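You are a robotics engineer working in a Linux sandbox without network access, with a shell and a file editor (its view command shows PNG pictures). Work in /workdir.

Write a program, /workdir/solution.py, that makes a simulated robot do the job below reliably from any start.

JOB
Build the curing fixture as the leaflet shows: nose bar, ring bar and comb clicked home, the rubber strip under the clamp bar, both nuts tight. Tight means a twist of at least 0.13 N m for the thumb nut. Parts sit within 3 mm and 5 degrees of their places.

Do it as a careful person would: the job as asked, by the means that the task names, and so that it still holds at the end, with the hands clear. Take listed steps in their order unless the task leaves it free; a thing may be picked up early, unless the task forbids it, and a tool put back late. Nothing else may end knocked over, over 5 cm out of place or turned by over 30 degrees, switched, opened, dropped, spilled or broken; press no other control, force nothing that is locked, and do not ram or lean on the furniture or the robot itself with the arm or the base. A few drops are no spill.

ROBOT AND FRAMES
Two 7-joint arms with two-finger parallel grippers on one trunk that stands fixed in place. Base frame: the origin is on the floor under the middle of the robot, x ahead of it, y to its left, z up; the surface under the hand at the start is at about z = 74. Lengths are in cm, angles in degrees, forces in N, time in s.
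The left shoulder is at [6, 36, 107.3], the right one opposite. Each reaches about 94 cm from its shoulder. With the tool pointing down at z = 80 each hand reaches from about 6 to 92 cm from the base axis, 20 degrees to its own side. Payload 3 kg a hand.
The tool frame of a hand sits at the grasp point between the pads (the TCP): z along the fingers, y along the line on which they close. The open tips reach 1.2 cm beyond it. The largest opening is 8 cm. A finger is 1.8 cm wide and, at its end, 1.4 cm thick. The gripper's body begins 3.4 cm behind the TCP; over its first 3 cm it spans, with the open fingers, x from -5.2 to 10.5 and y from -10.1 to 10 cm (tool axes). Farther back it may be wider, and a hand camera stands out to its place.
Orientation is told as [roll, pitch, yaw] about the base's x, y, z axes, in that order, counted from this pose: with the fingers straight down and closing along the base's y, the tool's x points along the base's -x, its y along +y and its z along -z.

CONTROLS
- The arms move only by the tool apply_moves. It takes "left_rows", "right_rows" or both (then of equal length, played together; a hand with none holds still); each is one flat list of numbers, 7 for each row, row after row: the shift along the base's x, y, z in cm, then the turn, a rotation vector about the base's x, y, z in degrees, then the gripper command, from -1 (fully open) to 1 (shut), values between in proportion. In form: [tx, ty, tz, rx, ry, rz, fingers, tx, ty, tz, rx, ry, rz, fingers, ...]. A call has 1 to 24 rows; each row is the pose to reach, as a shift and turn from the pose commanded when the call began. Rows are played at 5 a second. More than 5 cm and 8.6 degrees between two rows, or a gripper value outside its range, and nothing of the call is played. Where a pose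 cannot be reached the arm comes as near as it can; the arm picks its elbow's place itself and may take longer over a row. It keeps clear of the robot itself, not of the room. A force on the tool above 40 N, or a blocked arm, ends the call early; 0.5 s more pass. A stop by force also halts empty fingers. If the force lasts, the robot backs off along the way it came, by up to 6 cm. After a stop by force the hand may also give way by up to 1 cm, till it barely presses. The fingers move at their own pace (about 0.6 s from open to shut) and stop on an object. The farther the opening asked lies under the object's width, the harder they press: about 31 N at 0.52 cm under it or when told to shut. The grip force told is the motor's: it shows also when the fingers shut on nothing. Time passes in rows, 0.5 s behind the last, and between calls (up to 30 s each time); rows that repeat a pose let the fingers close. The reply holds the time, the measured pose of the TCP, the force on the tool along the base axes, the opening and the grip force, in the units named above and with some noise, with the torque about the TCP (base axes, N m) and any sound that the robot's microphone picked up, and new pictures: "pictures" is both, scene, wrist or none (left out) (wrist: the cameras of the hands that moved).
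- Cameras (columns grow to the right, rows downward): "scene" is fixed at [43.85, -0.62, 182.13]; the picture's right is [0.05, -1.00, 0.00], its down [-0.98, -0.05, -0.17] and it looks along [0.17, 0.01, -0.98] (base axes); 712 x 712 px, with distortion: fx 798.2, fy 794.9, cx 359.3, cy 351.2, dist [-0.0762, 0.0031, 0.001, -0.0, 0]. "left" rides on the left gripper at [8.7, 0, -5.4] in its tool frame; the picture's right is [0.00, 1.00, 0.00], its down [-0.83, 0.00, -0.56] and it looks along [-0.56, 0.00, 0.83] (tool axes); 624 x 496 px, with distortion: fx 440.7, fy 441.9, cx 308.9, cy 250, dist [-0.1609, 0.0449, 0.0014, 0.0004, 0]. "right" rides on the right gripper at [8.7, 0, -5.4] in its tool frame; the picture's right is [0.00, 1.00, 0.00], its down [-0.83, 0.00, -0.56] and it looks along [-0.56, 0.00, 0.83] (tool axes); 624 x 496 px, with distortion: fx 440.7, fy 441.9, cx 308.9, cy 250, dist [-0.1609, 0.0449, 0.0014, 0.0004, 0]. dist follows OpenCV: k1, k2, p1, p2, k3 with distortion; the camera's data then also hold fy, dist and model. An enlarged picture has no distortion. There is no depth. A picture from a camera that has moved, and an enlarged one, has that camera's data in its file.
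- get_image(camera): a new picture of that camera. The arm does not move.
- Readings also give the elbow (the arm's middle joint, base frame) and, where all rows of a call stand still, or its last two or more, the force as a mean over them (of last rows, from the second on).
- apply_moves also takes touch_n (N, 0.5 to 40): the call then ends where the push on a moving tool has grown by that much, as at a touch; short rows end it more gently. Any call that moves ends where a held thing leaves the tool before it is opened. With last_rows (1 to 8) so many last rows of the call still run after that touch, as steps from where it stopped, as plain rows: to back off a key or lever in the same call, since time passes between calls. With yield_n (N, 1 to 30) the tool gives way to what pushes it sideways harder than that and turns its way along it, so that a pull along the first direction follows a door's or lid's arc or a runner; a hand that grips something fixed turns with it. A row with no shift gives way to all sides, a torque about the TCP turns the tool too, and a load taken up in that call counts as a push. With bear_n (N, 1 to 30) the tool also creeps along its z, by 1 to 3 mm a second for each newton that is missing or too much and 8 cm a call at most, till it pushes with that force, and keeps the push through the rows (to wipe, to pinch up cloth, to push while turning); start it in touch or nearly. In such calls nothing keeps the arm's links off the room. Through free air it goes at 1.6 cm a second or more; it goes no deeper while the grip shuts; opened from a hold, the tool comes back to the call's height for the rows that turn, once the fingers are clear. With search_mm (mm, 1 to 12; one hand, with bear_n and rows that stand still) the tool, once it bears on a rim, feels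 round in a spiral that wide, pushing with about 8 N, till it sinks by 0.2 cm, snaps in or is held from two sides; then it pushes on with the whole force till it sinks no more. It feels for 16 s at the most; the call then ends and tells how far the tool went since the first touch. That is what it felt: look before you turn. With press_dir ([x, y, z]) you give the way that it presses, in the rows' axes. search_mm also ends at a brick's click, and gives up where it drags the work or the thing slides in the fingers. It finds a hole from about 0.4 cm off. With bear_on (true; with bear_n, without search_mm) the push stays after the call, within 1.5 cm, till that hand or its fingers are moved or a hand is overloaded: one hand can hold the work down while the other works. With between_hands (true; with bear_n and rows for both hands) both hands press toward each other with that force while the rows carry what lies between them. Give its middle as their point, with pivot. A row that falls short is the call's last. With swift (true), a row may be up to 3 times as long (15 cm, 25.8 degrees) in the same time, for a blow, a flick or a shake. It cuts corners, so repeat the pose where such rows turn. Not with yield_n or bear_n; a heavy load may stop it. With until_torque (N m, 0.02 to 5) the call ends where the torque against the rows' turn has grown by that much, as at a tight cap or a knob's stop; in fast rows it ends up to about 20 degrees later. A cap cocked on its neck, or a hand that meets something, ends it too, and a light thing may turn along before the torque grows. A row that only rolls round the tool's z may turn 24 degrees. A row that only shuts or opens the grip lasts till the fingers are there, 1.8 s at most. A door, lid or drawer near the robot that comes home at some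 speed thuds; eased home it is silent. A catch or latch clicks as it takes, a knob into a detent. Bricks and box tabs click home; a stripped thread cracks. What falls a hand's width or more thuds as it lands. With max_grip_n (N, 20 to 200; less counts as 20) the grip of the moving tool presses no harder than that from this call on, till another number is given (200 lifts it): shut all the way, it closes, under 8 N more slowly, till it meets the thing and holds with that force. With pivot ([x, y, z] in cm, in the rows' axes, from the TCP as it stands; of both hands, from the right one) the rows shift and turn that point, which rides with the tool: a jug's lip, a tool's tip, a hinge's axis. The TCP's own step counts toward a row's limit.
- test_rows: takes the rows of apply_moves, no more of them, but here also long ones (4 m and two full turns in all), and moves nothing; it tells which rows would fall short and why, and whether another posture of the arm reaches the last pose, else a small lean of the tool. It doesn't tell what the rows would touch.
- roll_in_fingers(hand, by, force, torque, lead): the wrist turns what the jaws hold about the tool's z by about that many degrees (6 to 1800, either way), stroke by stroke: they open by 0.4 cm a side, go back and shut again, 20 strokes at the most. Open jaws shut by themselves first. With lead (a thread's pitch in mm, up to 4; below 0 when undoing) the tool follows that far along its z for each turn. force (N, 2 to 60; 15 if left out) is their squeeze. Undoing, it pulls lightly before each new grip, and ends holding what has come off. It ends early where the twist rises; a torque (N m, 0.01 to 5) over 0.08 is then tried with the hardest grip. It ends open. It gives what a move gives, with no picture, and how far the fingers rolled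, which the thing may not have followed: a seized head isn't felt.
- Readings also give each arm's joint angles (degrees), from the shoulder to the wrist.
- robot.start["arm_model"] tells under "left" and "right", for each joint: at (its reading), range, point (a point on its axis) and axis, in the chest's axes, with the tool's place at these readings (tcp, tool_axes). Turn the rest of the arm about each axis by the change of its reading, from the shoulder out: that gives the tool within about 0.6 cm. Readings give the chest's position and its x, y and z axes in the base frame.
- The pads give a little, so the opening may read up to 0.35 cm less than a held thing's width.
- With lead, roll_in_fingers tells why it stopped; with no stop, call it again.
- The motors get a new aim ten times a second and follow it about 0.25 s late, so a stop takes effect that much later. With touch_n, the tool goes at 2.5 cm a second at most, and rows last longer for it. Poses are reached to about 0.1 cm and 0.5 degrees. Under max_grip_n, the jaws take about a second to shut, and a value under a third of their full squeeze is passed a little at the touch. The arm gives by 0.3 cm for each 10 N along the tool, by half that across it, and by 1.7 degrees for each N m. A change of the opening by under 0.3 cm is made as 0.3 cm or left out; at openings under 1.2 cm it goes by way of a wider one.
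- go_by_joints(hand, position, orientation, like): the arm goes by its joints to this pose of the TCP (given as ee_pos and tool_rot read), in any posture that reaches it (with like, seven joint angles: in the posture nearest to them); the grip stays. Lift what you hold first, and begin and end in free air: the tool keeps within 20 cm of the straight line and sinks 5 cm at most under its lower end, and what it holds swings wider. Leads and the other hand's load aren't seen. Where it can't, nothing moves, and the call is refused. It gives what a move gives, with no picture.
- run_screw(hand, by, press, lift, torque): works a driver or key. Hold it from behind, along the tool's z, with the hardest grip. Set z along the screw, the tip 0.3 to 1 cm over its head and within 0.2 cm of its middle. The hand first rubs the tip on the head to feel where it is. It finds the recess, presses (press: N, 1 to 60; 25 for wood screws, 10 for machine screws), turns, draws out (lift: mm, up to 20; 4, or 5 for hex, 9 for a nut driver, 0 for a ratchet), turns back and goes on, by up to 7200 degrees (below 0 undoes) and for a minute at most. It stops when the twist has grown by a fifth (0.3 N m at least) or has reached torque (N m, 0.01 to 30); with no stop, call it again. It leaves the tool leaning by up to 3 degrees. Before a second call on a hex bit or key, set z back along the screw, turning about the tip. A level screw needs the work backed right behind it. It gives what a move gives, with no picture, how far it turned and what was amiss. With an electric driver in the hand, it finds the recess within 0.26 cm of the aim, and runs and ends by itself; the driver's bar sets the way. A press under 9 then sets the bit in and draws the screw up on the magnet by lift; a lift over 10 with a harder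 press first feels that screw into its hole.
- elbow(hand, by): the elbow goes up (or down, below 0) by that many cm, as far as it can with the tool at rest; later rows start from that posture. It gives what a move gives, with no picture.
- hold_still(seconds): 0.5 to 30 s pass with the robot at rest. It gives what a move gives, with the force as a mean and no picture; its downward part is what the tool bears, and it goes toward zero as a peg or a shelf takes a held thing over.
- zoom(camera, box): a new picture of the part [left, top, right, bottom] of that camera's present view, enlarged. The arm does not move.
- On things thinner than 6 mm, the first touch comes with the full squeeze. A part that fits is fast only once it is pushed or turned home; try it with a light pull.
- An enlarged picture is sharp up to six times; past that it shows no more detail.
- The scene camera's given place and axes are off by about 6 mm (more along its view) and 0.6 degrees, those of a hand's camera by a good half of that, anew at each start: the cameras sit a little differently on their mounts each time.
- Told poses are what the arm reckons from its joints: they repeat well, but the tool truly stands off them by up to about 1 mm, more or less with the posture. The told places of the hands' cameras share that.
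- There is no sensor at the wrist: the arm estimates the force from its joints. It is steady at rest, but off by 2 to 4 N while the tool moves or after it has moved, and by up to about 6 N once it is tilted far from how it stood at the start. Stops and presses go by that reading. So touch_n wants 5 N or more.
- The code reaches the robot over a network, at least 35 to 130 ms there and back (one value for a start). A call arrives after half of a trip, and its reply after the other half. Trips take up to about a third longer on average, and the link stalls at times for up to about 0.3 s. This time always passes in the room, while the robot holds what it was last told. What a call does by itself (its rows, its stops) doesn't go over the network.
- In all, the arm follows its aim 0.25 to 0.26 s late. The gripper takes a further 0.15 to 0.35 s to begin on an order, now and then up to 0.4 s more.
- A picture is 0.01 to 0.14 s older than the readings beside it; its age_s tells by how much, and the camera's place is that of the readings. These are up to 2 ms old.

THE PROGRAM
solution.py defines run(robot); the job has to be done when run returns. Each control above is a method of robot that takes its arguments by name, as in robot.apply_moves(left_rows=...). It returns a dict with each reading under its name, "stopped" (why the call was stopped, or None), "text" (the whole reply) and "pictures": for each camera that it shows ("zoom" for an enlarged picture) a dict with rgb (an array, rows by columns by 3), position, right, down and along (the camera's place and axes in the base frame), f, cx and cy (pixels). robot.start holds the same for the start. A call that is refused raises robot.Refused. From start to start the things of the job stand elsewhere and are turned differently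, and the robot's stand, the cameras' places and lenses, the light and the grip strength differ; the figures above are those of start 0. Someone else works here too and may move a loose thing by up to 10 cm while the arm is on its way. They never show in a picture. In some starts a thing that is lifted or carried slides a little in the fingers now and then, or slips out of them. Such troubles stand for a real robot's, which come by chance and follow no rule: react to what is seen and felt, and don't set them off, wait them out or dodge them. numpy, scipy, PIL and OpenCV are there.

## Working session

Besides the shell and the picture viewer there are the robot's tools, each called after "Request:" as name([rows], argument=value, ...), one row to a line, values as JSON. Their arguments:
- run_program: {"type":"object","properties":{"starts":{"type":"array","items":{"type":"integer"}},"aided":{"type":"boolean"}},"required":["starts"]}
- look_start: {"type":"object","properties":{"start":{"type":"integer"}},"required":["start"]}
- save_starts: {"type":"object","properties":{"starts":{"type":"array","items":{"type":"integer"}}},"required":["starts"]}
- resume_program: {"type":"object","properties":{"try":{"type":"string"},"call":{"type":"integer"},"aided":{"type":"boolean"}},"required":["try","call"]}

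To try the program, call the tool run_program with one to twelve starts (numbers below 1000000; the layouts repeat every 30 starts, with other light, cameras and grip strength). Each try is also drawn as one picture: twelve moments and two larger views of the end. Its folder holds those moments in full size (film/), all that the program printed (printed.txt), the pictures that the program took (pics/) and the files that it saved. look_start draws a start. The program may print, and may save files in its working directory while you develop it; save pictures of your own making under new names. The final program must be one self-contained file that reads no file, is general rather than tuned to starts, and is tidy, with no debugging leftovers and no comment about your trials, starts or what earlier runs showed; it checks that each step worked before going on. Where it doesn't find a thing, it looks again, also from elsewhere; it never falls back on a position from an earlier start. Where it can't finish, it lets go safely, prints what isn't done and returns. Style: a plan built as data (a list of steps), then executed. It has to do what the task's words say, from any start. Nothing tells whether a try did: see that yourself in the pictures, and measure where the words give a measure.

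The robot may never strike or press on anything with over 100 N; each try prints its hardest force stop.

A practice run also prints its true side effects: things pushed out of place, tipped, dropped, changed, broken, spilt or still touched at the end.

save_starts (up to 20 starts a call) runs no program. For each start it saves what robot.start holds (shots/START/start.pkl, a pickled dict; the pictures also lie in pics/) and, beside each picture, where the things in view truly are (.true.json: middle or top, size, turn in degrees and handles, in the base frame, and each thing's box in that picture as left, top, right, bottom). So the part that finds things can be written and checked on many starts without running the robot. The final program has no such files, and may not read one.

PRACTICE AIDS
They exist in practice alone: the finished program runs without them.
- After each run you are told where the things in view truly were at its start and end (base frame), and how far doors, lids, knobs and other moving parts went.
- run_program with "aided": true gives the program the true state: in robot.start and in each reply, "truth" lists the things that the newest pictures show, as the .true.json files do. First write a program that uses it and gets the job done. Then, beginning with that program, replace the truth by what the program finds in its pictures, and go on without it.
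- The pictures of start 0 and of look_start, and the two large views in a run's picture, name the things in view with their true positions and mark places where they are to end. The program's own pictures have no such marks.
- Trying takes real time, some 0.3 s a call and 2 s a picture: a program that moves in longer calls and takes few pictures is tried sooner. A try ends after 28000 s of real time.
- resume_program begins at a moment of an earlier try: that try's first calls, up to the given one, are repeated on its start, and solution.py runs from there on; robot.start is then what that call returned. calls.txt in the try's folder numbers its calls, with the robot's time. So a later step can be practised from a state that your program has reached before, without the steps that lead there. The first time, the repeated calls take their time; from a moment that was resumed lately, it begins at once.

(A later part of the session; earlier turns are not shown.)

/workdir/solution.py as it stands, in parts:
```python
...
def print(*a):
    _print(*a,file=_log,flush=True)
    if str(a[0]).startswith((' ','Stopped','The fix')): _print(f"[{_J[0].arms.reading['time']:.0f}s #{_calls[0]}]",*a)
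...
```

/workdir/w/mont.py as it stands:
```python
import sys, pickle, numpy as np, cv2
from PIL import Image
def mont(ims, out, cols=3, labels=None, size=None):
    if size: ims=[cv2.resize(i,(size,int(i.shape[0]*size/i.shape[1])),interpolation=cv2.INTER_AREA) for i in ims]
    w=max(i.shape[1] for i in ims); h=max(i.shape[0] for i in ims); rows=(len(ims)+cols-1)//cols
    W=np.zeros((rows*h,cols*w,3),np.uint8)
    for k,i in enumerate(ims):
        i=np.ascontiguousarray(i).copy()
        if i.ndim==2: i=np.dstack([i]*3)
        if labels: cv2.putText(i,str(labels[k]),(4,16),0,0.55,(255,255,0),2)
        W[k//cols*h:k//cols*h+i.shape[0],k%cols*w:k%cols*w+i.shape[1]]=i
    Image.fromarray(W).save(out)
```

```bash
cd /workdir; cut -c1-200 runs/022_start0/log.txt | grep -v stroke | grep -v 'sight plate' | awk '!/nowhere/ || c++<2' | head -130
```

```text
find the plate and the parts
  [4s #4] note ring bar 0 0.89 (57.14,10.85,74.45 h29.6) True
  [4s #5] note rubber strip 0 0.95 (64.13,25.23,74.40 h155.8) True
  [8s #8] note comb -90 0.73 (68.56,7.36,74.55 h20.4) True
  [8s #9] note clamp bar 0 0.99 (79.92,23.53,74.40 h137.8) True
  [13s #12] note thumb nut 0 0.92 (68.22,0.03,74.70 h-180.0) True
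  [13s #13] note thumb nut 0 0.94 (77.09,-1.65,74.70 h-180.0) True
  [21s #17] note thumb nut 0 0.87 (69.22,0.09,74.70 h180.0) True
  [27s #22] note nose bar 0 0.98 (86.90,-28.84,74.45 h24.9) True
  [32s #25] note thumb nut 0 0.92 (77.86,-1.66,74.70 h90.0) True
  [34s #28] note plate 0 0.89 (60.03,-13.61,76.70 h55.7) True
  [34s #28] step ended 
stand the plate where both hands reach it
  [34s #28] site (51.20,-4.20,76.70 h0.0) []
  [34s #28] grip plate right (array([ 0.  , -1.4 ,  1.35,  0.  , -0.  ,  0.  ]), -11, np.float64(51.2))
  [45s #35] take right plate w 1.69 pose [ 0.01  1.36 -1.39  0.   -0.   -0.16] seen-pose [ 0.02 -0.   -0.08  0.12  0.24  0.12] False roll 0 stripes 0.002
  [46s #36] put_down right plate (51.19,-5.56,78.09 h-179.8)
  [54s #39] note plate 0 0.00 (51.19,-4.27,76.70 h-0.1) False
  [58s #44] note plate 0 0.85 (51.35,-4.13,76.70 h0.4) True
  [58s #44] site (51.20,-4.20,76.70 h0.0) []
  [58s #44] step ended 
check the left camera against the plate
  [80s #53] mount left [ 0.02 -0.06 -0.11 -0.12 -0.32 -0.11] (50.64,-4.26,76.70 h-0.3)
  [80s #53] step ended 
check the right camera against the plate
  [109s #64] mount right [-0.12 -0.46  0.29  0.18  0.2   0.69] (50.72,-4.14,76.70 h-0.4)
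  [109s #64] step ended 
lay the nose bar on its pins
  [109s #64] grip nose bar right (array([ -0.31,   0.  ,   1.19,  -0.  , -15.  ,   0.  ]), -25, np.float64(68.8))
  [114s #66] sight nose bar 0 0.99 (86.15,-29.08,74.45 h24.4) moved [-0.77  0.1  -0.47] o002
  [122s #73] take right nose bar w 1.91 pose [ 0.02  0.03 -1.25 -0.03 15.   -0.25] seen-pose [ 0.02 -0.    0.01  0.15 -0.3  -0.08] True roll 0 stripes 0.03
  [124s #74] put_down right nose bar (65.07,-15.08,75.65 h-115.3)
  [131s #77] note nose bar 0 0.00 (65.13,-14.74,74.45 h64.4) True
  [132s #78] grip nose bar right (array([ 0.,  0.,  1., -0., -0.,  0.]), 0, np.float64(55.2))
  [135s #80] sight nose bar 0 0.99 (65.16,-14.84,74.45 h64.5) moved [-0.07 -0.07  0.04] o003
  [143s #87] take right nose bar w 1.92 pose [-0.12 -0.08 -0.98  0.    0.    0.03] seen-pose [-0.04 -0.01  0.1   0.04 -0.43 -0.12] True roll 0 stripes 0.091
  [147s #90] apply_moves right {} pos [58.63, -7.7, 82.16] F [0.3, 1.7, -2.2] w 0.0   stopped in row 6 (right hand): the held thing left the tool; the commanded pose is now the
  the nose bar slipped out of the right hand
  [149s #91] note nose bar 0 0.00 (58.58,-7.83,74.45 h34.8) False
  [158s #96] note plate 0 0.99 (50.75,-4.06,76.70 h-0.4) True
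  [158s #97] note nose bar 0 0.97 (61.18,-10.31,74.45 h44.6) True
  [158s #97] grip nose bar right (array([ 1.5,  0. ,  1. ,  0. , -0. ,  0. ]), -26, np.float64(54.6))
  [164s #99] sight nose bar 0 0.99 (61.16,-10.38,74.45 h44.6) moved [-0.07 -0.04 -0.01] o004
  [173s #106] take right nose bar w 1.92 pose [-1.47 -0.01 -0.99 -0.    0.    0.33] seen-pose [-0.03 -0.01  0.08 -0.03 -0.21 -0.06] True roll 0 stripes 0.141
  [174s #107] put_down right nose bar (65.20,-14.80,75.44 h-115.3)
  [179s #109] apply_moves right {'touch_n': 8} pos [65.18, -14.87, 75.44] F [-1.3, 0.1, 0.4] w 1.92   stopped in row 9 (right hand): the force on the tool changed by as much as was asked; the 
  [180s #110] note nose bar 0 0.00 (64.56,-16.20,74.45 h65.2) True
  [182s #111] grip nose bar right (array([ 0.,  0.,  1.,  0., -0.,  0.]), 2, np.float64(54.2))
  [184s #113] sight nose bar 0 1.00 (64.63,-16.21,74.45 h65.1) moved [ 0.02 -0.06 -0.14] o005
  [193s #120] take right nose bar w 1.92 pose [-0.01 -0.05 -0.95  0.    0.   -0.21] seen-pose [-0.02 -0.01  0.08  0.05 -0.62 -0.1 ] True roll 0 stripes 0.095
  [200s #125] load nose bar slide [-0.02 -0.   -0.03  0.05  0.56 -0.01] 0.98 corr [-0.02  0.07 -0.04] o006
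  [203s #129] load nose bar slide [-0.02 -0.   -0.01  0.07  0.38 -0.  ] 0.97 corr [-0.    0.   -0.14] o008
  [206s #132] lower right (50.80,0.58,78.30 h179.9) mouth 0.53
  [208s #133] apply_moves right {'bear_n': 10} pos [50.8, 0.61, 78.25] F [-3.7, -3.0, 9.6] w 1.92   
  [208s #133] lowered to [ 0.    0.03  0.05 -0.11  0.22  0.15]
  [213s #138] step ended 
click the nose bar home
  [230s #148] apply_moves left {} pos [50.64, 0.59, 78.87] F [-7.2, 5.1, 27.4] w 0.0  snap 
  [231s #149] step ended 
lay the ring bar on its pins
  [231s #149] grip ring bar left (array([  0.  ,   0.  ,   1.25,   0.  ,  -0.  , 180.  ]), -79, np.float64(49.4))
  [238s #152] sight ring bar 0 1.00 (57.25,10.60,74.45 h29.7) moved [-0.03 -0.27  0.11] o012
  [245s #158] take left ring bar w 1.1 pose [  0.05   0.05  -1.23   0.     0.   179.86] seen-pose [-0.06  0.   -0.05  0.05  0.23  0.01] True roll 0 stripes 0.138
  [254s #164] load ring bar slide [ 0.06  0.01  0.05  0.01 -0.4  -0.03] 0.94 corr [-0.01  0.1   0.01] o013
  [256s #166] load ring bar slide [ 0.06  0.    0.05  0.03 -0.42 -0.01] 0.94 corr [-0.   -0.02  0.04] o015
  [258s #168] lower left (50.60,-2.66,78.53 h179.7) mouth 0.53
  [261s #169] apply_moves left {'bear_n': 10} pos [50.62, -2.69, 78.52] F [-2.3, 1.5, 8.9] w 1.1   
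  [261s #169] lowered to [-0.02 -0.03  0.01  0.17 -0.03 -0.22]
  [266s #174] step ended 
click the ring bar home
  [283s #184] apply_moves right {} pos [50.78, -2.46, 78.92] F [-6.3, -4.0, 25.1] w 0.0  snap 
  [284s #185] step ended 
stand the comb in its pocket
  [284s #185] grip comb left (array([ 0. ,  0. ,  0.9,  0. , -0. ,  0. ]), 90, np.float64(61.0))
  [293s #189] sight comb -90 0.83 (68.56,6.97,74.55 h20.4) moved [-0.13 -0.37  0.01] o019
  the left hand shut to 0.0 cm on a part of 1.8 cm
  [316s #203] note plate 0 0.89 (50.77,-3.97,76.70 h-0.2) True
  [336s #215] note comb -90 0.74 (77.77,4.24,74.55 h18.3) True
  [336s #215] grip comb left (array([-1.5,  0. ,  0.9,  0. , -0. ,  0. ]), 88, np.float64(69.5))
  [343s #217] sight comb -90 0.82 (77.76,4.24,74.55 h18.4) moved [-0.01  0.01  0.09] o020
  [350s #222] take left comb w 1.72 pose [ 1.55 -0.09 -0.87  0.   -0.    0.3 ] seen-pose [ 0.02 -0.    0.01  0.08 -0.64  0.04] True roll -90 stripes 0.005
  [351s #223] put_down left comb (62.00,10.80,75.42 h110.8)
  [361s #228] note comb -90 0.00 (62.48,9.32,74.55 h-68.7) True
  [362s #229] grip comb left (array([ 0. ,  0. ,  0.9, -0. , -0. ,  0. ]), 2, np.float64(54.8))
  [364s #231] sight comb -90 0.84 (62.56,9.29,74.55 h-68.8) moved [ 0.05  0.06 -0.1 ] o021
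  [373s #238] take left comb w 1.72 pose [ 0.07 -0.07 -0.87  0.   -0.    0.21] seen-pose [-0.05  0.01  0.07  0.07 -0.24  0.02] True roll -90 stripes 0.005
  [378s #242] load comb slide [-0.    0.01  0.01  0.08  0.01  0.03] 0.93 corr [ 0.12  0.05 -0.05] o022
  [397s #252] apply_moves right {} pos [46.95, 12.11, 91.55] F [0.6, 0.3, 4.8] w 0.0  thud stopped in row 13 (right hand): the held thing left the tool; the commanded pose is now th
  the comb slipped out of the right hand
  [402s #254] note comb 0 0.00 (47.05,6.88,74.90 h-90.2) False
  [413s #259] note comb 0 0.72 (47.01,15.74,74.90 h89.8) True
  [413s #259] grip comb None None
  [423s #261] POSTURE left [-39.4, 29.7, 59.5, 138.2, -47.7, 35.3, -122.4] [25.4, 42.8, 132.69] [49.41, 15.78, 83.89]
  [423s #262] sight comb 0 0.76 (46.97,15.64,74.90 h90.0) moved [-0.11  0.04  0.15] o023
  [425s #263] POSTURE left [-30.1, 36.3, 48.1, 135.5, -57.3, 31.6, -115.6] [29.12, 42.29, 129.5] [49.31, 15.66, 78.4]
  [445s #273] POSTURE left [-79.8, -12.0, 76.4, 126.1, 13.9, 57.8, -11.5] [13.09, 29.98, 138.58] [57.99, 36.89, 104.02]
  [448s #276] note plate 0 0.89 (50.77,-3.98,76.70 h-0.2) True
  [477s #294] POSTURE left [-51.4, 21.3, 64.2, 104.6, -18.9, 71.9, 18.9] [21.01, 42.91, 135.39] [64.71, 29.98, 106.32]
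  the comb is nowhere to be seen
  [510s #314] note plate 0 0.90 (50.75,-3.96,76.70 h-0.2) True
  the comb is nowhere to be seen
  [574s #352] note plate 0 0.90 (50.75,-4.00,76.70 h-0.2) True
  [611s #375] note thumb nut 0 0.91 (68.24,-0.22,74.70 h-180.0) True
  [641s #391] note plate 0 0.90 (50.76,-4.00,76.70 h-0.2) True
  [709s #429] note plate 0 0.89 (50.76,-3.97,76.70 h-0.2) True
  [773s #467] note plate 0 0.89 (50.75,-3.98,76.70 h-0.2) True
  [809s #490] note thumb nut 0 0.94 (77.16,-1.91,74.70 h180.0) True
  [829s #500] step ended 
```

```bash
cd /workdir; cut -c1-200 runs/022_start20/log.txt | grep -v stroke | grep -v 'sight plate' | awk '!/nowhere/ || c++<2' | head -90
```

```text
find the plate and the parts
  [5s #4] note ring bar 0 0.97 (50.62,-0.53,74.45 h77.8) True
  [8s #7] note clamp bar 0 0.99 (72.28,13.82,74.40 h53.2) True
  [8s #8] note thumb nut 0 0.91 (80.19,3.67,74.70 h90.0) True
  [11s #11] note thumb nut 0 0.95 (74.37,0.20,74.70 h90.0) True
  [11s #12] note nose bar 0 0.99 (78.71,-19.25,74.45 h45.8) True
  [11s #13] note comb 90 0.90 (80.56,-6.33,74.55 h59.1) True
  [21s #17] note plate 0 0.88 (63.21,-3.07,76.70 h-70.1) True
  [25s #20] note rubber strip 0 0.94 (68.35,-19.55,74.40 h44.7) True
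  [31s #24] step ended 
stand the plate where both hands reach it
  [31s #24] site (49.40,0.60,76.70 h0.0) ['ring bar']
  [31s #24] grip ring bar right (array([ -0.31,   0.  ,   1.44,  -0.  , -15.  ,   0.  ]), -5, np.float64(46.0))
  [35s #26] sight ring bar 0 1.00 (50.78,0.43,74.45 h78.3) moved [0.96 0.05 0.46] o001
  [41s #31] take right ring bar w 1.1 pose [-0.17  0.02 -1.5   0.01 15.    0.09] seen-pose [-0.04  0.    0.05  0.01  0.95  0.01] False roll 0 stripes 0.073
  [42s #32] put_down right ring bar (53.87,-18.28,75.94 h-114.4)
  [48s #36] apply_moves right {'touch_n': 8} pos [53.87, -18.26, 75.93] F [1.9, 1.2, 2.0] w 1.1   stopped in row 9 (right hand): the force on the tool changed by as much as was asked; the 
  [50s #37] note ring bar 0 0.00 (53.94,-18.05,74.45 h65.7) False
  [55s #41] note ring bar 0 0.97 (54.03,-18.19,74.45 h65.4) True
  [55s #41] site (49.40,0.00,76.70 h0.0) []
  [55s #41] grip plate right (array([  0.  ,  -1.4 ,   1.35,   0.  ,  -0.  , 180.  ]), 35, np.float64(56.5))
  [67s #48] take right plate w 1.67 pose [  0.07  -1.4   -1.34  -0.     0.   179.85] seen-pose [ 0.03 -0.   -0.08  0.09 -1.53  0.07] True roll 0 stripes 0.001
  [68s #49] put_down right plate (49.33,1.40,78.04 h-179.9)
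  [76s #52] note plate 0 0.00 (49.42,0.01,76.70 h180.0) True
  [77s #53] site (49.40,0.00,76.70 h0.0) []
  [77s #53] step ended 
check the left camera against the plate
  [98s #62] mount left [ 0.22 -0.09  0.82  0.01  0.1  -0.49] (49.12,-0.01,76.70 h-179.6)
  [98s #62] step ended 
check the right camera against the plate
  [126s #73] mount right [-0.16 -0.41  0.18 -0.4   0.09 -0.5 ] (49.20,-0.04,76.70 h-179.4)
  [126s #73] step ended 
lay the nose bar on its pins
  [126s #73] grip nose bar right (array([ 0.,  0.,  1., -0., -0.,  0.]), -12, np.float64(66.8))
  [131s #75] sight nose bar 0 1.00 (78.96,-18.70,74.45 h46.7) moved [0.57 0.2  0.83] o003
  [138s #82] take right nose bar w 1.91 pose [ 0.02 -0.07 -0.95  0.    0.    0.34] seen-pose [-0.04 -0.01  0.12  0.01 -0.7  -0.06] True roll 0 stripes 0.087
  [144s #87] load nose bar slide [-0.02 -0.   -0.14 -0.05  0.25  0.01] 0.94 corr [0.01 0.   0.16] o004
  [147s #91] load nose bar slide [-0.04 -0.01 -0.27 -0.02  0.29  0.  ] 0.98 corr [0. 0. 0.] o006
  the nose bar has slid in the fingers
  [156s #96] note plate 0 0.92 (49.08,0.06,76.70 h-179.7) True
  [156s #96] put_down right nose bar (63.60,-11.60,75.42 h-112.0)
  [167s #99] apply_moves right {'touch_n': 8} pos [63.66, -11.64, 75.82] F [-0.5, 1.4, 1.3] w 1.87   stopped in row 9 (right hand): the force on the tool changed by as much as was asked; the 
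  [168s #100] note nose bar 0 0.00 (63.74,-11.63,74.45 h68.3) False
  [172s #104] note nose bar 0 0.98 (63.63,-11.59,74.45 h68.3) True
  [172s #104] grip nose bar right (array([ 0.,  0.,  1.,  0., -0.,  0.]), 0, np.float64(54.9))
  [178s #106] sight nose bar 0 0.99 (63.70,-11.63,74.45 h68.2) moved [-0.01 -0.08 -0.08] o007
  [185s #113] take right nose bar w 1.91 pose [ 0.06 -0.06 -0.97 -0.   -0.    0.45] seen-pose [-0.05 -0.01  0.11  0.03 -0.51 -0.04] True roll 0 stripes 0.077
  [191s #118] load nose bar slide [-0.02 -0.   -0.    0.    0.08 -0.02] 0.98 corr [ 0.07 -0.02 -0.26] o008
  [193s #121] load nose bar slide [-0.02  0.    0.02 -0.   -0.18  0.01] 0.99 corr [ 0.01 -0.04  0.11] o010
  [196s #124] lower right (49.11,-4.77,78.34 h-179.7) mouth 0.53
  [198s #125] apply_moves right {'bear_n': 10} pos [49.15, -4.77, 78.74] F [-1.7, -0.5, 9.5] w 1.91   
  [200s #126] apply_moves right {'bear_n': 10} pos [49.15, -4.77, 78.74] F [-1.6, -0.6, 9.6] w 1.91   
  [210s #127] apply_moves right {'bear_n': 10, 'search_mm': 3} pos [49.0, -4.77, 78.25] F [1.4, 1.9, 0.9] w 1.91   stopped in row 3 (right hand): it sank and bears again, or is held from two sides; th
  [210s #127] lowered to [ 0.11 -0.    0.09  0.71  0.18  1.73]
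  [215s #132] step ended 
click the nose bar home
  [224s #140] apply_moves right {} pos [49.14, -4.84, 78.9] F [-6.1, -3.4, 26.8] w 0.0  snap 
  [224s #141] step ended 
lay the ring bar on its pins
  [224s #141] grip ring bar right (array([ 0.  ,  0.  ,  1.25, -0.  , -0.  ,  0.  ]), 0, np.float64(43.8))
  [228s #143] sight ring bar 0 1.00 (53.97,-18.32,74.45 h65.8) moved [-0.14 -0.    0.41] o014
  [235s #149] take right ring bar w 1.1 pose [ 0.01 -0.05 -1.24 -0.    0.    0.37] seen-pose [ 0.01 -0.   -0.01  0.02 -0.14  0.  ] True roll 0 stripes 0.138
  [241s #154] load ring bar slide [-0.01 -0.01 -0.    0.04 -0.07 -0.1 ] 0.91 corr [ 0.04 -0.04 -0.18] o015
  [244s #158] load ring bar slide [-0.01 -0.    0.    0.04 -0.03 -0.08] 0.89 corr [ 0.03  0.04 -0.01] o017
  [246s #161] lower right (49.19,-1.54,78.51 h178.9) mouth 0.53
  [248s #162] apply_moves right {'bear_n': 10} pos [49.2, -1.54, 78.53] F [-2.9, -0.4, 9.6] w 1.1   
  [248s #162] lowered to [-0.01  0.   -0.02 -0.09 -0.21  0.28]
  [254s #167] step ended 
click the ring bar home
  [263s #176] apply_moves right {} pos [49.23, -1.75, 78.9] F [-6.7, -4.8, 28.8] w 0.0  snap 
  [264s #177] step ended 
stand the comb in its pocket
  [264s #177] grip comb None None
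  [272s #180] sight comb 90 0.78 (80.53,-5.83,74.55 h58.9) moved [ 0.41  0.28 -0.22] o021
  [290s #193] note comb 90 0.89 (81.47,-6.35,74.55 h58.1) True
  [290s #193] grip comb None None
  [295s #195] sight comb 90 0.88 (81.50,-6.37,74.55 h60.0) moved [ 0.   -0.03  1.94] o022
  [304s #201] apply_moves right {'touch_n': 12} pos [83.53, -7.39, 75.43] F [0.2, 1.6, 1.2] w 2.95   stopped in row 13 (right hand): the force on the tool changed by as much as was asked; the
  [317s #211] POSTURE right [52.3, -20.0, -47.7, 128.1, -12.0, 84.8, 11.9] [7.41, -44.11, 138.89] [46.85, -36.0, 108.5]
  [331s #222] note thumb nut 0 0.88 (80.28,4.50,74.70 h-180.0) True
  the comb is nowhere to be seen
  [365s #246] note plate 0 0.93 (49.14,-0.24,76.70 h179.1) True
  [371s #249] POSTURE right [54.1, -20.9, -49.3, 128.1, -12.6, 85.0, 12.7] [7.4, -44.7, 138.7] [46.78, -36.01, 108.52]
  the comb is nowhere to be seen
  [421s #284] note plate 0 0.93 (49.14,-0.28,76.70 h179.1) True
  [427s #289] note thumb nut 0 0.87 (74.18,0.65,74.70 h-180.0) True
  [475s #322] note plate 0 0.93 (49.13,-0.27,76.70 h179.1) True
  [481s #325] POSTURE right [58.0, -22.5, -52.3, 127.8, -13.9, 85.5, 14.3] [7.6, -45.69, 138.4] [46.88, -35.83, 108.64]
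  [516s #346] POSTURE right [77.4, 8.6, -41.8, 105.9, 17.2, 84.4, 31.0] [13.7, -26.71, 137.59] [45.53, 0.06, 108.68]
  [519s #348] POSTURE right [66.3, -18.7, -47.5, 127.5, -5.9, 83.9, 24.1] [9.6, -42.9, 139.01] [45.42, -23.97, 108.59]
```

```bash
cd /workdir; cut -c1-260 runs/022_start11/log.txt | grep -v stroke | grep -v 'sight plate' | grep -v ' load ' | awk '!/steps farther/ || c++<2' | tail -60; grep -n . runs/022_start11/calls.txt | sed -n '303,312p' | cut -c1-300
```

```text
  [169s #110] put_down left ring bar (55.49,14.29,75.94 h111.1)
  [175s #113] note ring bar 0 0.00 (55.70,13.89,74.45 h111.4) True
  [176s #114] grip ring bar left (array([  0.  ,   0.  ,   1.25,   0.  ,  -0.  , 180.  ]), 0, np.float64(46.9))
  [179s #116] sight ring bar 0 1.00 (55.65,13.97,74.45 h111.3) moved [ 0.09  0.02 -0.08] o010
  [187s #123] take left ring bar w 1.1 pose [  -0.01    0.06   -1.2    -0.      0.   -179.93] seen-pose [-0.03  0.   -0.02 -0.02  0.36  0.02] True roll 0 stripes 0.161
  [198s #134] lower left (44.59,-2.44,78.51 h177.8) mouth 0.53
  [200s #135] apply_moves left {'bear_n': 10} pos [44.63, -2.45, 78.51] F [-2.9, 1.0, 8.7] w 1.1   
  [200s #135] lowered to [-0.04 -0.    0.   -0.01 -0.12 -0.32]
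  [205s #140] step ended 
click the ring bar home
  [214s #149] apply_moves left {} pos [44.58, -2.41, 78.88] F [-10.2, 9.7, 27.8] w 0.0  snap 
  [215s #150] step ended 
stand the comb in its pocket
  [215s #150] grip comb right (array([ 0. ,  0. ,  0.9, -0. , -0. ,  0. ]), 17, np.float64(37.6))
  [223s #154] sight comb 90 0.46 (50.10,-43.26,74.55 h52.9) moved [0. 0. 0.] o017
  the comb is not where it was
  [229s #157] POSTURE right [39.6, -18.6, -36.2, 129.8, -8.6, 85.1, 9.2] [6.21, -42.2, 139.4] [45.55, -35.95, 108.61]
  [229s #159] note comb 90 0.99 (50.42,-43.93,74.55 h52.7) True
  [229s #159] grip comb right (array([ 0. ,  0. ,  0.9,  0. , -0. ,  0. ]), 18, np.float64(38.0))
  [234s #161] sight comb 90 0.91 (50.40,-43.90,74.55 h52.6) moved [ 0.01  0.04 -0.18] o018
  [240s #166] take right comb w 1.71 pose [-0.11  0.16 -0.9   0.    0.    0.18] seen-pose [-0.01 -0.    0.03 -0.12 -0.27 -0.03] True roll 90 stripes 0.003
  [247s #171] note plate 0 0.91 (44.59,-0.88,76.70 h177.8) True
  [280s #190] take right comb w 1.03 pose [-0.    0.07 -1.19  0.   -0.    0.18] seen-pose [-0.05  0.    0.04  0.05  0.33 -0.  ] True roll 0 stripes 0.109
  [300s #202] lower right (44.66,0.52,78.94 h-2.3) mouth 0.42
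  [302s #203] apply_moves right {'bear_n': 10} pos [44.72, 0.55, 79.03] F [-4.4, -2.7, 9.3] w 1.03   
  [302s #203] lowered to [ 0.06 -0.03 -0.09 -0.14  0.07 -0.19]
  [307s #208] step ended 
click the comb home
  [324s #216] apply_moves left {} pos [44.68, 0.56, 79.78] F [-6.9, 3.1, 21.5] w 0.0  snap 
  [326s #217] step ended 
lay the rubber strip over the studs
  [326s #217] grip rubber strip left (array([  0.  ,   0.  ,   1.05,   0.  ,  -0.  , 180.  ]), 71, np.float64(56.3))
  [329s #219] sight rubber strip 0 1.00 (61.77,4.59,74.40 h176.3) moved [-0.12 -0.08 -0.52] o026
  [335s #224] take left rubber strip w 1.42 pose [  -0.03    0.06   -1.04    0.     -0.   -179.63] seen-pose [-0.07  0.01 -0.06  0.01  0.94  0.02] True roll 0 stripes 0.006
  [345s #234] lower left (44.87,3.79,78.15 h177.1) mouth 2.44
  [348s #235] apply_moves left {'bear_n': 10} pos [44.9, 3.79, 78.18] F [-2.7, 1.5, 4.0] w 1.42   
  [348s #235] lowered to [-0.03  0.   -0.03 -0.05 -0.01 -0.36]
  [354s #241] step ended 
lay the clamp bar on the strip
  [354s #241] grip clamp bar right (array([ 0.  ,  0.  ,  1.05, -0.  , -0.  ,  0.  ]), -8, np.float64(55.6))
  [362s #245] sight clamp bar 0 1.00 (63.32,-9.17,74.40 h61.6) moved [ 0.11  0.17 -0.31] o032
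  [370s #252] take right clamp bar w 1.48 pose [-0.15  0.15 -1.06 -0.    0.    0.01] seen-pose [-0.02  0.    0.01 -0.02  0.28  0.02] True roll 0 stripes 0.003
  [383s #264] lower right (44.70,3.70,78.95 h-2.4) mouth 1.64
  [386s #265] apply_moves right {'bear_n': 10} pos [44.76, 3.73, 78.99] F [-3.9, -3.4, 11.0] w 1.48   
  [386s #265] lowered to [ 0.06 -0.03 -0.04 -0.19 -0.12 -0.16]
  [391s #270] step ended 
set the first nut on its stud
  [391s #270] grip thumb nut right (array([  0.  ,   0.  ,   1.05,  -0.  ,  -0.  , -60.  ]), -28, np.float64(61.7))
  [397s #272] sight thumb nut 0 1.00 (73.74,-20.57,74.70 h30.0) moved [-0.04  0.19 -0.  ] o038
  [404s #279] take right thumb nut w 1.75 pose [-0.13  0.17 -1.03 -0.   -0.    0.  ] seen-pose [-0.    0.01  0.   -0.03 -0.56  0.  ] True roll 0 stripes 0.027
  [416s #291] lower right (49.11,3.60,80.55 h-134.2) mouth 0.32
  [418s #292] apply_moves right {'bear_n': 10} pos [49.16, 3.71, 80.55] F [-3.9, 1.2, 9.9] w 1.73   
  [418s #292] lowered to [-0.11  0.04 -0.   -0.01 -0.29  0.14]
  [423s #297] step ended 
run the first nut down
  [425s #299] nut foot 2.128
  [492s #305] roll_in_fingers right {'hand': 'right', 'by': 1800, 'force': 15, 'torque': 0.1, 'lead': 0.8} pos [49.01, 3.41, 80.45] F [-2.0, 0.7, 0.9] w 2.83 1040.0  
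  [497s #307] POSTURE right [111.7, 86.2, -84.3, 113.3, 89.0, 83.7, 119.1] [2.0, -3.6, 108.61] [48.98, 3.57, 83.53]
  row 1 steps farther than a row can; nothing moved
  row 1 steps farther than a row can; nothing moved
303:303 429.8 s apply_moves
304:304 430.5 s apply_moves
305:305 492.5 s roll_in_fingers
306:306 493.4 s apply_moves
307:307 496.7 s apply_moves
308:308 497.9 s apply_moves
309:309 499.0 s apply_moves
310:310 500.1 s apply_moves
311:311 501.3 s apply_moves
312:312 502.4 s apply_moves
```

```bash
cd /workdir; cut -c1-200 runs/022_start28/log.txt | head -34; echo ......; cut -c1-200 runs/022_start8/log.txt | grep -v 'sight plate' | awk '!/nowhere/ || c++<2' | head -70
```

```text
find the plate and the parts
  [4s #4] note rubber strip 0 0.71 (45.03,17.82,74.40 h85.9) True
  [7s #7] note ring bar 0 0.94 (72.69,4.30,74.45 h179.2) True
  [7s #8] note clamp bar 0 1.00 (71.87,12.68,74.40 h57.5) True
  [12s #12] note thumb nut 0 0.90 (60.78,-15.58,74.70 h90.0) True
  [12s #13] note thumb nut 0 0.95 (72.79,-10.49,74.70 h90.0) True
  [19s #17] note plate 0 0.90 (57.11,-0.58,76.70 h105.1) True
  [19s #18] note nose bar 0 0.97 (45.30,-12.14,74.45 h157.5) True
  [19s #19] note comb 90 0.96 (48.52,-23.11,74.55 h84.9) True
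  [31s #25] step ended 
stand the plate where both hands reach it
  [31s #25] site (47.00,0.00,76.70 h0.0) []
  [31s #25] grip plate left (array([  0.  ,  -1.4 ,   1.35,   0.  ,  -0.  , 180.  ]), 5, np.float64(55.6))
  [38s #28] sight plate 0 0.46 (57.11,-0.58,76.70 h105.1) moved [0. 0. 0.] o001
  the plate is not where it was
  [46s #32] note plate 0 0.90 (57.12,-0.56,76.70 h105.1) True
  [46s #32] site (47.00,0.00,76.70 h0.0) []
  [46s #32] grip plate left (array([ -0.  ,  -1.4 ,   1.35,   0.  ,  -0.  , 180.  ]), 5, np.float64(55.6))
  [54s #35] sight plate 0 0.50 (57.12,-0.56,76.70 h105.1) moved [0. 0. 0.] o002
  the plate is not where it was
  [62s #39] note plate 0 0.91 (57.14,-0.58,76.70 h105.1) True
  [62s #39] site (47.00,0.00,76.70 h0.0) []
  [62s #39] grip plate left (array([ -0.  ,  -1.4 ,   1.35,   0.  ,  -0.  , 180.  ]), 5, np.float64(55.6))
  [70s #42] sight plate 0 0.41 (57.14,-0.58,76.70 h105.1) moved [0. 0. 0.] o003
  the plate is not where it was
  [78s #46] note plate 0 0.91 (57.11,-0.60,76.70 h105.1) True
  [78s #46] site (47.00,0.00,76.70 h0.0) []
  [78s #46] grip plate left (array([  0.  ,  -1.4 ,   1.35,   0.  ,  -0.  , 180.  ]), 5, np.float64(55.6))
  [87s #49] sight plate 0 0.47 (57.11,-0.60,76.70 h105.1) moved [0. 0. 0.] o004
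  the plate is not where it was
  [94s #53] note plate 0 0.90 (57.10,-0.58,76.70 h105.1) True
  [94s #53] site (47.00,0.00,76.70 h0.0) []
  [94s #53] grip plate left (array([  0.  ,  -1.4 ,   1.35,   0.  ,  -0.  , 180.  ]), 5, np.float64(55.6))
  [103s #56] sight plate 0 0.48 (57.10,-0.58,76.70 h105.1) moved [0. 0. 0.] o005
......
find the plate and the parts
  [4s #4] note rubber strip 0 0.97 (59.45,17.80,74.40 h129.4) True
  [4s #5] note thumb nut 0 0.87 (69.58,11.80,74.70 h90.0) True
  [8s #8] note ring bar 0 0.90 (76.82,20.66,74.45 h157.3) True
  [8s #9] note thumb nut 0 0.89 (75.63,5.38,74.70 h90.0) True
  [8s #10] note clamp bar 0 0.97 (81.63,5.77,74.40 h79.8) True
  [12s #13] note nose bar 0 0.97 (74.90,-3.93,74.45 h166.8) True
  [12s #14] note comb 90 0.75 (76.65,-16.32,74.55 h2.8) True
  [21s #18] note plate 0 0.91 (58.45,-1.98,76.70 h155.5) True
  [30s #24] step ended 
stand the plate where both hands reach it
  [30s #24] site (49.60,0.00,76.70 h0.0) []
  [30s #24] grip plate left (array([  0.  ,  -1.4 ,   1.35,   0.  ,  -0.  , 180.  ]), 55, np.float64(56.3))
  [42s #32] take left plate w 1.68 pose [  0.03  -1.47  -1.38  -0.    -0.   179.71] seen-pose [-0.03  0.01  0.04 -0.04  1.67 -0.01] False roll 0 stripes 0.001
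  [43s #33] put_down left plate (49.57,1.47,78.08 h-179.7)
  [50s #36] note plate 0 0.00 (49.64,0.04,76.70 h-179.9) False
  [54s #41] note plate 0 0.90 (49.42,0.09,76.70 h-179.4) True
  [54s #41] site (49.60,0.00,76.70 h0.0) []
  [54s #41] step ended 
check the left camera against the plate
  [71s #49] mount left [-0.26  0.05 -0.94 -0.04  0.37  0.39] (49.54,0.09,76.70 h-179.8)
  [71s #49] step ended 
check the right camera against the plate
  [99s #60] mount right [ 0.15 -0.    0.06 -0.36 -0.06 -0.15] (49.49,0.10,76.70 h-179.6)
  [99s #60] step ended 
lay the nose bar on its pins
  [99s #60] grip nose bar right (array([  0.,   0.,   1.,   0.,  -0., 180.]), -83, np.float64(68.1))
  [103s #62] sight nose bar 0 1.00 (74.87,-4.05,74.45 h166.9) moved [0.   0.12 0.05] o002
  [111s #69] take right nose bar w 1.91 pose [  -0.05    0.06   -1.      0.      0.   -179.67] seen-pose [-0.01 -0.01  0.04 -0.    0.69  0.08] True roll 0 stripes 0.124
  [116s #74] load nose bar slide [ 0.01 -0.   -0.02  0.01 -0.35 -0.04] 0.98 corr [ 0.02 -0.01 -0.05] o003
  [119s #78] load nose bar slide [ 0.01 -0.   -0.03  0.02 -0.47 -0.06] 0.97 corr [ 0.01  0.01 -0.03] o005
  [121s #79] lower right (49.59,-4.73,78.29 h-179.8) mouth 0.53
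  [123s #80] apply_moves right {'bear_n': 10} pos [49.57, -4.73, 78.29] F [-2.6, -4.3, 9.9] w 1.91   
  [123s #80] lowered to [ 0.02  0.    0.   -0.03  0.12 -0.11]
  [128s #85] step ended 
click the nose bar home
  [137s #94] apply_moves right {} pos [49.57, -4.73, 78.87] F [-8.5, -5.5, 27.5] w 0.0  snap 
  [138s #95] step ended 
lay the ring bar on its pins
  [138s #95] grip ring bar left (array([  0.  ,   0.  ,   1.25,   0.  ,  -0.  , 180.  ]), 34, np.float64(64.6))
  [146s #98] sight ring bar 0 0.99 (76.85,20.58,74.45 h157.1) moved [-0.06  0.07 -0.19] o009
  [153s #103] take left ring bar w 1.1 pose [  0.01   0.02  -1.29   0.     0.   179.91] seen-pose [ 0.01 -0.    0.01  0.01 -0.03  0.  ] True roll 0 stripes 0.138
  [159s #108] load ring bar slide [ 0.02  0.   -0.13  0.01 -0.14 -0.14] 0.87 corr [-0.    0.03 -0.39] o010
  [160s #109] apply_moves left {} pos [49.6, -1.5, 79.49] F [1.7, 1.3, 1.7] w 0.0   stopped in row 1 (left hand): the held thing left the tool; the commanded pose is now the 
  the ring bar slipped out of the left hand
  [162s #110] note ring bar 0 0.00 (49.62,-1.50,74.45 h-179.8) False
  [170s #115] note plate 0 0.90 (49.59,0.12,76.70 h-179.4) True
  the ring bar is nowhere to be seen
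  [225s #153] note plate 0 0.91 (49.59,0.11,76.70 h-179.4) True
  the ring bar is nowhere to be seen
  [282s #191] note plate 0 0.90 (49.57,0.11,76.70 h-179.4) True
  [338s #231] note plate 0 0.91 (49.60,0.11,76.70 h-179.4) True
  [394s #269] note plate 0 0.89 (49.59,0.12,76.70 h-179.4) True
  [451s #307] note plate 0 0.90 (49.58,0.10,76.70 h-179.4) True
  [514s #345] note plate 0 0.89 (49.59,0.09,76.70 h-179.4) True
  [572s #380] step ended 
```

```bash
cd /workdir; cat w/show.py; python3 w/show.py 2 640 runs/022_start28/o001* runs/022_start11/o017* runs/022_start11/film/11* runs/022_start11/film/12*; ls runs/022_start11/film; sed -n '300,330p' runs/022_start11/calls.txt | tr '\n' ';'; grep -n -A6 'row 1 steps' runs/022_start11/log.txt | head -40 | cut -c1-250; tail -5 runs/022_start11/log.txt | cut -c1-200
```

```text
import sys,glob; sys.path.insert(0,'w')
from mont import *
fs=[f for a in sys.argv[3:] for f in sorted(glob.glob(a))]
mont([np.array(Image.open(f).convert('RGB')) for f in fs],'w/a.png',int(sys.argv[1]),[f.split('/')[-1][:-4] for f in fs],size=int(sys.argv[2]))
00_0s.png
01_30s.png
02_52s.png
03_73s.png
04_101s.png
05_126s.png
06_166s.png
07_206s.png
08_260s.png
09_307s.png
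10_382s.png
11_516s.png
300 426.7 s apply_moves;301 428.2 s apply_moves;302 429.0 s apply_moves;303 429.8 s apply_moves;304 430.5 s apply_moves;305 492.5 s roll_in_fingers;306 493.4 s apply_moves;307 496.7 s apply_moves;308 497.9 s apply_moves;309 499.0 s apply_moves;310 500.1 s apply_moves;311 501.3 s apply_moves;312 502.4 s apply_moves;313 503.6 s apply_moves;314 504.8 s apply_moves;315 506.0 s apply_moves;316 507.2 s apply_moves;317 508.4 s apply_moves;318 509.5 s apply_moves;319 510.7 s apply_moves;320 511.8 s apply_moves;321 513.0 s apply_moves;322 514.3 s apply_moves;323 515.4 s apply_moves;138:  row 1 steps farther than a row can; nothing moved
139:  row 1 steps farther than a row can; nothing moved
140:  row 1 steps farther than a row can; nothing moved
141:  row 1 steps farther than a row can; nothing moved
142:  row 1 steps farther than a row can; nothing moved
143:  row 1 steps farther than a row can; nothing moved
144:  row 1 steps farther than a row can; nothing moved
145:  row 1 steps farther than a row can; nothing moved
146:  [506s #323] step ended row 1 steps farther than a row can; nothing moved
147:  row 1 steps farther than a row can; nothing moved
148:  row 1 steps farther than a row can; nothing moved
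149:  row 1 steps farther than a row can; nothing moved
150:  row 1 steps farther than a row can; nothing moved
151:  row 1 steps farther than a row can; nothing moved
152:  row 1 steps farther than a row can; nothing moved
153:  row 1 steps farther than a row can; nothing moved
154:  row 1 steps farther than a row can; nothing moved
155:  [515s #339] step ended row 1 steps farther than a row can; nothing moved
156:Stopped: row 1 steps farther than a row can; nothing moved. Not done: run the first nut down; set the second nut on its stud; run the second nut down; tighten the first nut; tighten the second nut; try the first nut again; take the hands clear
  row 1 steps farther than a row can; nothing moved
  row 1 steps farther than a row can; nothing moved
  row 1 steps farther than a row can; nothing moved
  [515s #339] step ended row 1 steps farther than a row can; nothing moved
Stopped: row 1 steps farther than a row can; nothing moved. Not done: run the first nut down; set the second nut on its stud; run the second nut down; tighten the first nut; tighten the second nut; tr
```

View /workdir/w/a.png

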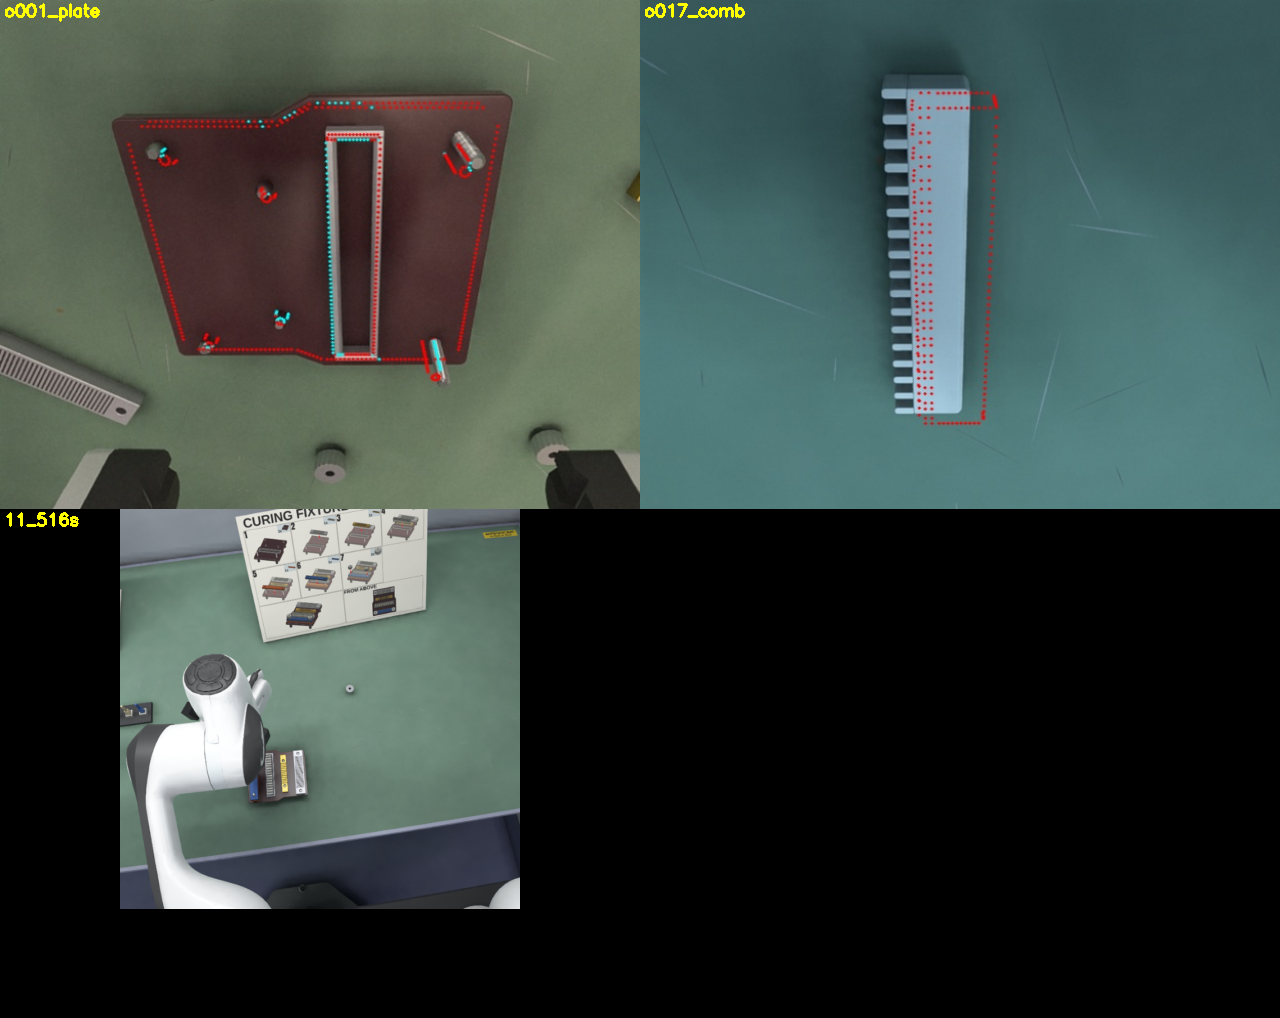

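```bash
cd /workdir; cat > /tmp/probe.py <<'EOF'
def run(robot):
    r=robot.start
    print({k:r[k] for k in r if k.startswith('right_')})
    m=r.get('arm_model')
    if m: print([j['range'] for j in m['right']['joints']] if 'joints' in m['right'] else m['right'])
EOF
cp /tmp/probe.py solution.py; python3 - <<'EOF'
import pickle
d=pickle.load(open('/workdir/shots/0/start.pkl','rb'))
print(d['arm_model'])
EOF
```

```text
{'left': {'at': [3.87, -4.55, 1.8, 124.5, 0.15, 60.06, 5.61], 'range': [[-164.0, 164.0], [-99.0, 99.0], [-164.0, 164.0], [6.0, 174.0], [-164.0, 164.0], [-33.0, 179.0], [-209.0, 119.0]], 'point': [[6.0, 36.0, 0.0], [6.0, 36.0, 0.0], [3.5, 36.17, 31.5], [11.68, 35.36, 32.15], [48.89, 31.69, 20.13], [48.89, 31.69, 20.13], [57.65, 30.84, 9.43]], 'axis': [[0.0, 0.0, -1.0], [0.0675, 0.9977, 0.0], [0.0792, -0.0054, -0.9968], [0.0987, 0.9951, 0.0025], [-0.8624, 0.0843, 0.4992], [0.0974, 0.9952, 0.0002], [0.0001, -0.0002, 1.0]], 'slides': [False, False, False, False, False, False, False], 'tcp': [57.65, 30.84, -0.57], 'tool_axes': [[-1.0, -0.0004, 0.0001], [-0.0004, 1.0, 0.0002], [-0.0001, 0.0002, -1.0]]}, 'right': {'at': [7.09, -13.63, 7.23, 133.77, 1.99, 59.71, 13.08], 'range': [[-164.0, 164.0], [-99.0, 99.0], [-164.0, 164.0], [6.0, 174.0], [-164.0, 164.0], [-33.0, 179.0], [-209.0, 119.0]], 'point': [[6.0, -36.0, 0.0], [6.0, -36.0, 0.0], [-1.39, -36.92, 30.71], [6.38, -34.91, 32.64], [42.66, -26.15, 20.43], [42.66, -26.15, 20.43], [51.25, -24.15, 9.74]], 'axis': [[0.0, 0.0, 1.0], [-0.1235, 0.9924, 0.0], [-0.2339, -0.0291, 0.9718], [-0.2438, 0.9694, -0.0296], [0.8414, 0.1962, -0.5035], [-0.2269, 0.9739, 0.0004], [0.001, 0.0006, -1.0]], 'slides': [False, False, False, False, False, False, False], 'tcp': [51.26, -24.14, -0.26], 'tool_axes': [[-1.0, -0.0006, -0.001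], [-0.0006, 1.0, 0.0006], [0.001, 0.0006, -1.0]]}}
```

Request:
resume_program(try="022_start11", call=306)

```text
start 11: the program ran to its end; ended at 493 s after 0 calls; force stops 0; side effects: none; picture: runs/023_start11/film.png
truly, at the start (base frame, cm): fixture plate middle [49.2, -18.4, 76.6], turned -99.0 degrees; rubber strip middle [61.7, 4.6, 74.4], turned -3.0 degrees; clamp bar middle [63.4, -9.2, 74.4], turned 62.0 degrees; slotted nose bar middle [68.7, -36.3, 74.4], turned -124.0 degrees; brass ring bar middle [54.6, 10.9, 74.4], turned 137.0 degrees; cord comb middle [50.4, -44.0, 74.5], turned 53.0 degrees; thumb nut middle [62.8, -19.8, 74.7], turned -175.0 degrees; thumb nut middle [73.8, -20.7, 74.7], turned 62.0 degrees; blue connector middle [64.0, 28.0, 77.2], turned -90.0 degrees; beige connector middle [64.0, 31.2, 77.2], turned -90.0 degrees; blue connector middle [64.0, 34.4, 77.2], turned -90.0 degrees; teal connector middle [64.0, 37.6, 77.2], turned -90.0 degrees; connector rack middle [64.0, 36.0, 74.8], turned -90.0 degrees; beige connector middle [64.0, 40.8, 77.2], turned -90.0 degrees; teal connector middle [64.0, 44.0, 77.2], turned -90.0 degrees; holder knob middle [73.5, 40.0, 75.4], turned -90.0 degrees
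truly, at the end (base frame, cm): fixture plate middle [44.6, -1.0, 76.6], turned 177.0 degrees; rubber strip middle [44.9, 3.7, 77.1], turned -3.0 degrees; clamp bar middle [44.9, 3.7, 77.9], turned 177.0 degrees; slotted nose bar middle [44.4, -5.8, 77.2], turned 177.0 degrees; brass ring bar middle [44.6, -2.6, 77.2], turned 177.0 degrees; cord comb middle [44.7, 0.4, 77.7], turned 177.0 degrees; thumb nut middle [62.8, -19.8, 74.7], turned -175.0 degrees; thumb nut middle [49.1, 3.5, 79.3], turned 109.0 degrees; teal connector middle [64.0, 37.6, 77.2], turned -90.0 degrees; blue connector middle [64.0, 34.4, 77.2], turned -90.0 degrees; beige connector middle [64.0, 40.8, 77.2], turned -90.0 degrees; beige connector middle [64.0, 31.2, 77.2], turned -90.0 degrees; teal connector middle [64.0, 44.0, 77.2], turned -90.0 degrees; blue connector middle [64.0, 28.0, 77.2], turned -90.0 degrees; connector rack middle [64.0, 36.0, 74.8], turned -90.0 degrees; holder knob middle [73.5, 40.0, 75.4], turned -90.0 degrees
{'right_ee_pos': [48.93, 3.39, 83.42], 'right_tool_rot': [-0.9, 0.5, -94.1], 'right_force': [-0.4, 1.5, -0.2], 'right_wrist_torque': [0.11, -0.13, 0.0], 'right_width': 2.83, 'right_grasp_force': 0.1, 'right_joint angles': [71.7, 30.8, -29.1, 118.8, 26.4, 36.8, 118.4], 'right_elbow': [16.8, -15.97, 130.7]}
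{'at': [-1.52, -16.58, 0.72, 144.27, 0.29, 52.35, -0.97], 'range': [[-164.0, 164.0], [-99.0, 99.0], [-164.0, 164.0], [6.0, 174.0], [-164.0, 164.0], [-33.0, 179.0], [-209.0, 119.0]], 'point': [[6.0, -36.0, 0.0], [6.0, -36.0, 0.0], [-3.01, -35.76, 30.29], [4.89, -35.87, 32.64], [40.32, -36.44, 15.69], [40.32, -36.44, 15.69], [49.11, -36.59, 4.99]], 'axis': [[0.0, 0.0, 1.0], [0.0265, 0.9996, 0.0], [-0.2853, 0.0076, 0.9584], [0.0145, 0.9999, -0.0036], [0.7912, -0.0137, -0.6114], [0.0176, 0.9998, 0.0004], [-0.0007, 0.0004, -1.0]], 'slides': [False, False, False, False, False, False, False], 'tcp': [49.1, -36.59, -5.02], 'tool_axes': [[-1.0, 0.0007, 0.0007], [0.0007, 1.0, 0.0004], [-0.0007, 0.0004, -1.0]]}
```

```bash
cd /workdir; cat > solution.py <<'EOF'
def show(r): print(r['time'],{k[6:]:r[k] for k in r if k.startswith('right_') and k[6:] in ('ee_pos','tool_rot','joint angles','width','elbow')},r.get('fingers rolled'),r.get('stopped'))
def run(robot):
    show(robot.start)
    for by in (60,120,360):
        r=robot.roll_in_fingers(hand='right',by=by,force=15,torque=0.1,lead=0.8); show(r)
    print(r['text'][:600])
EOF
```

```text
(no output)
```

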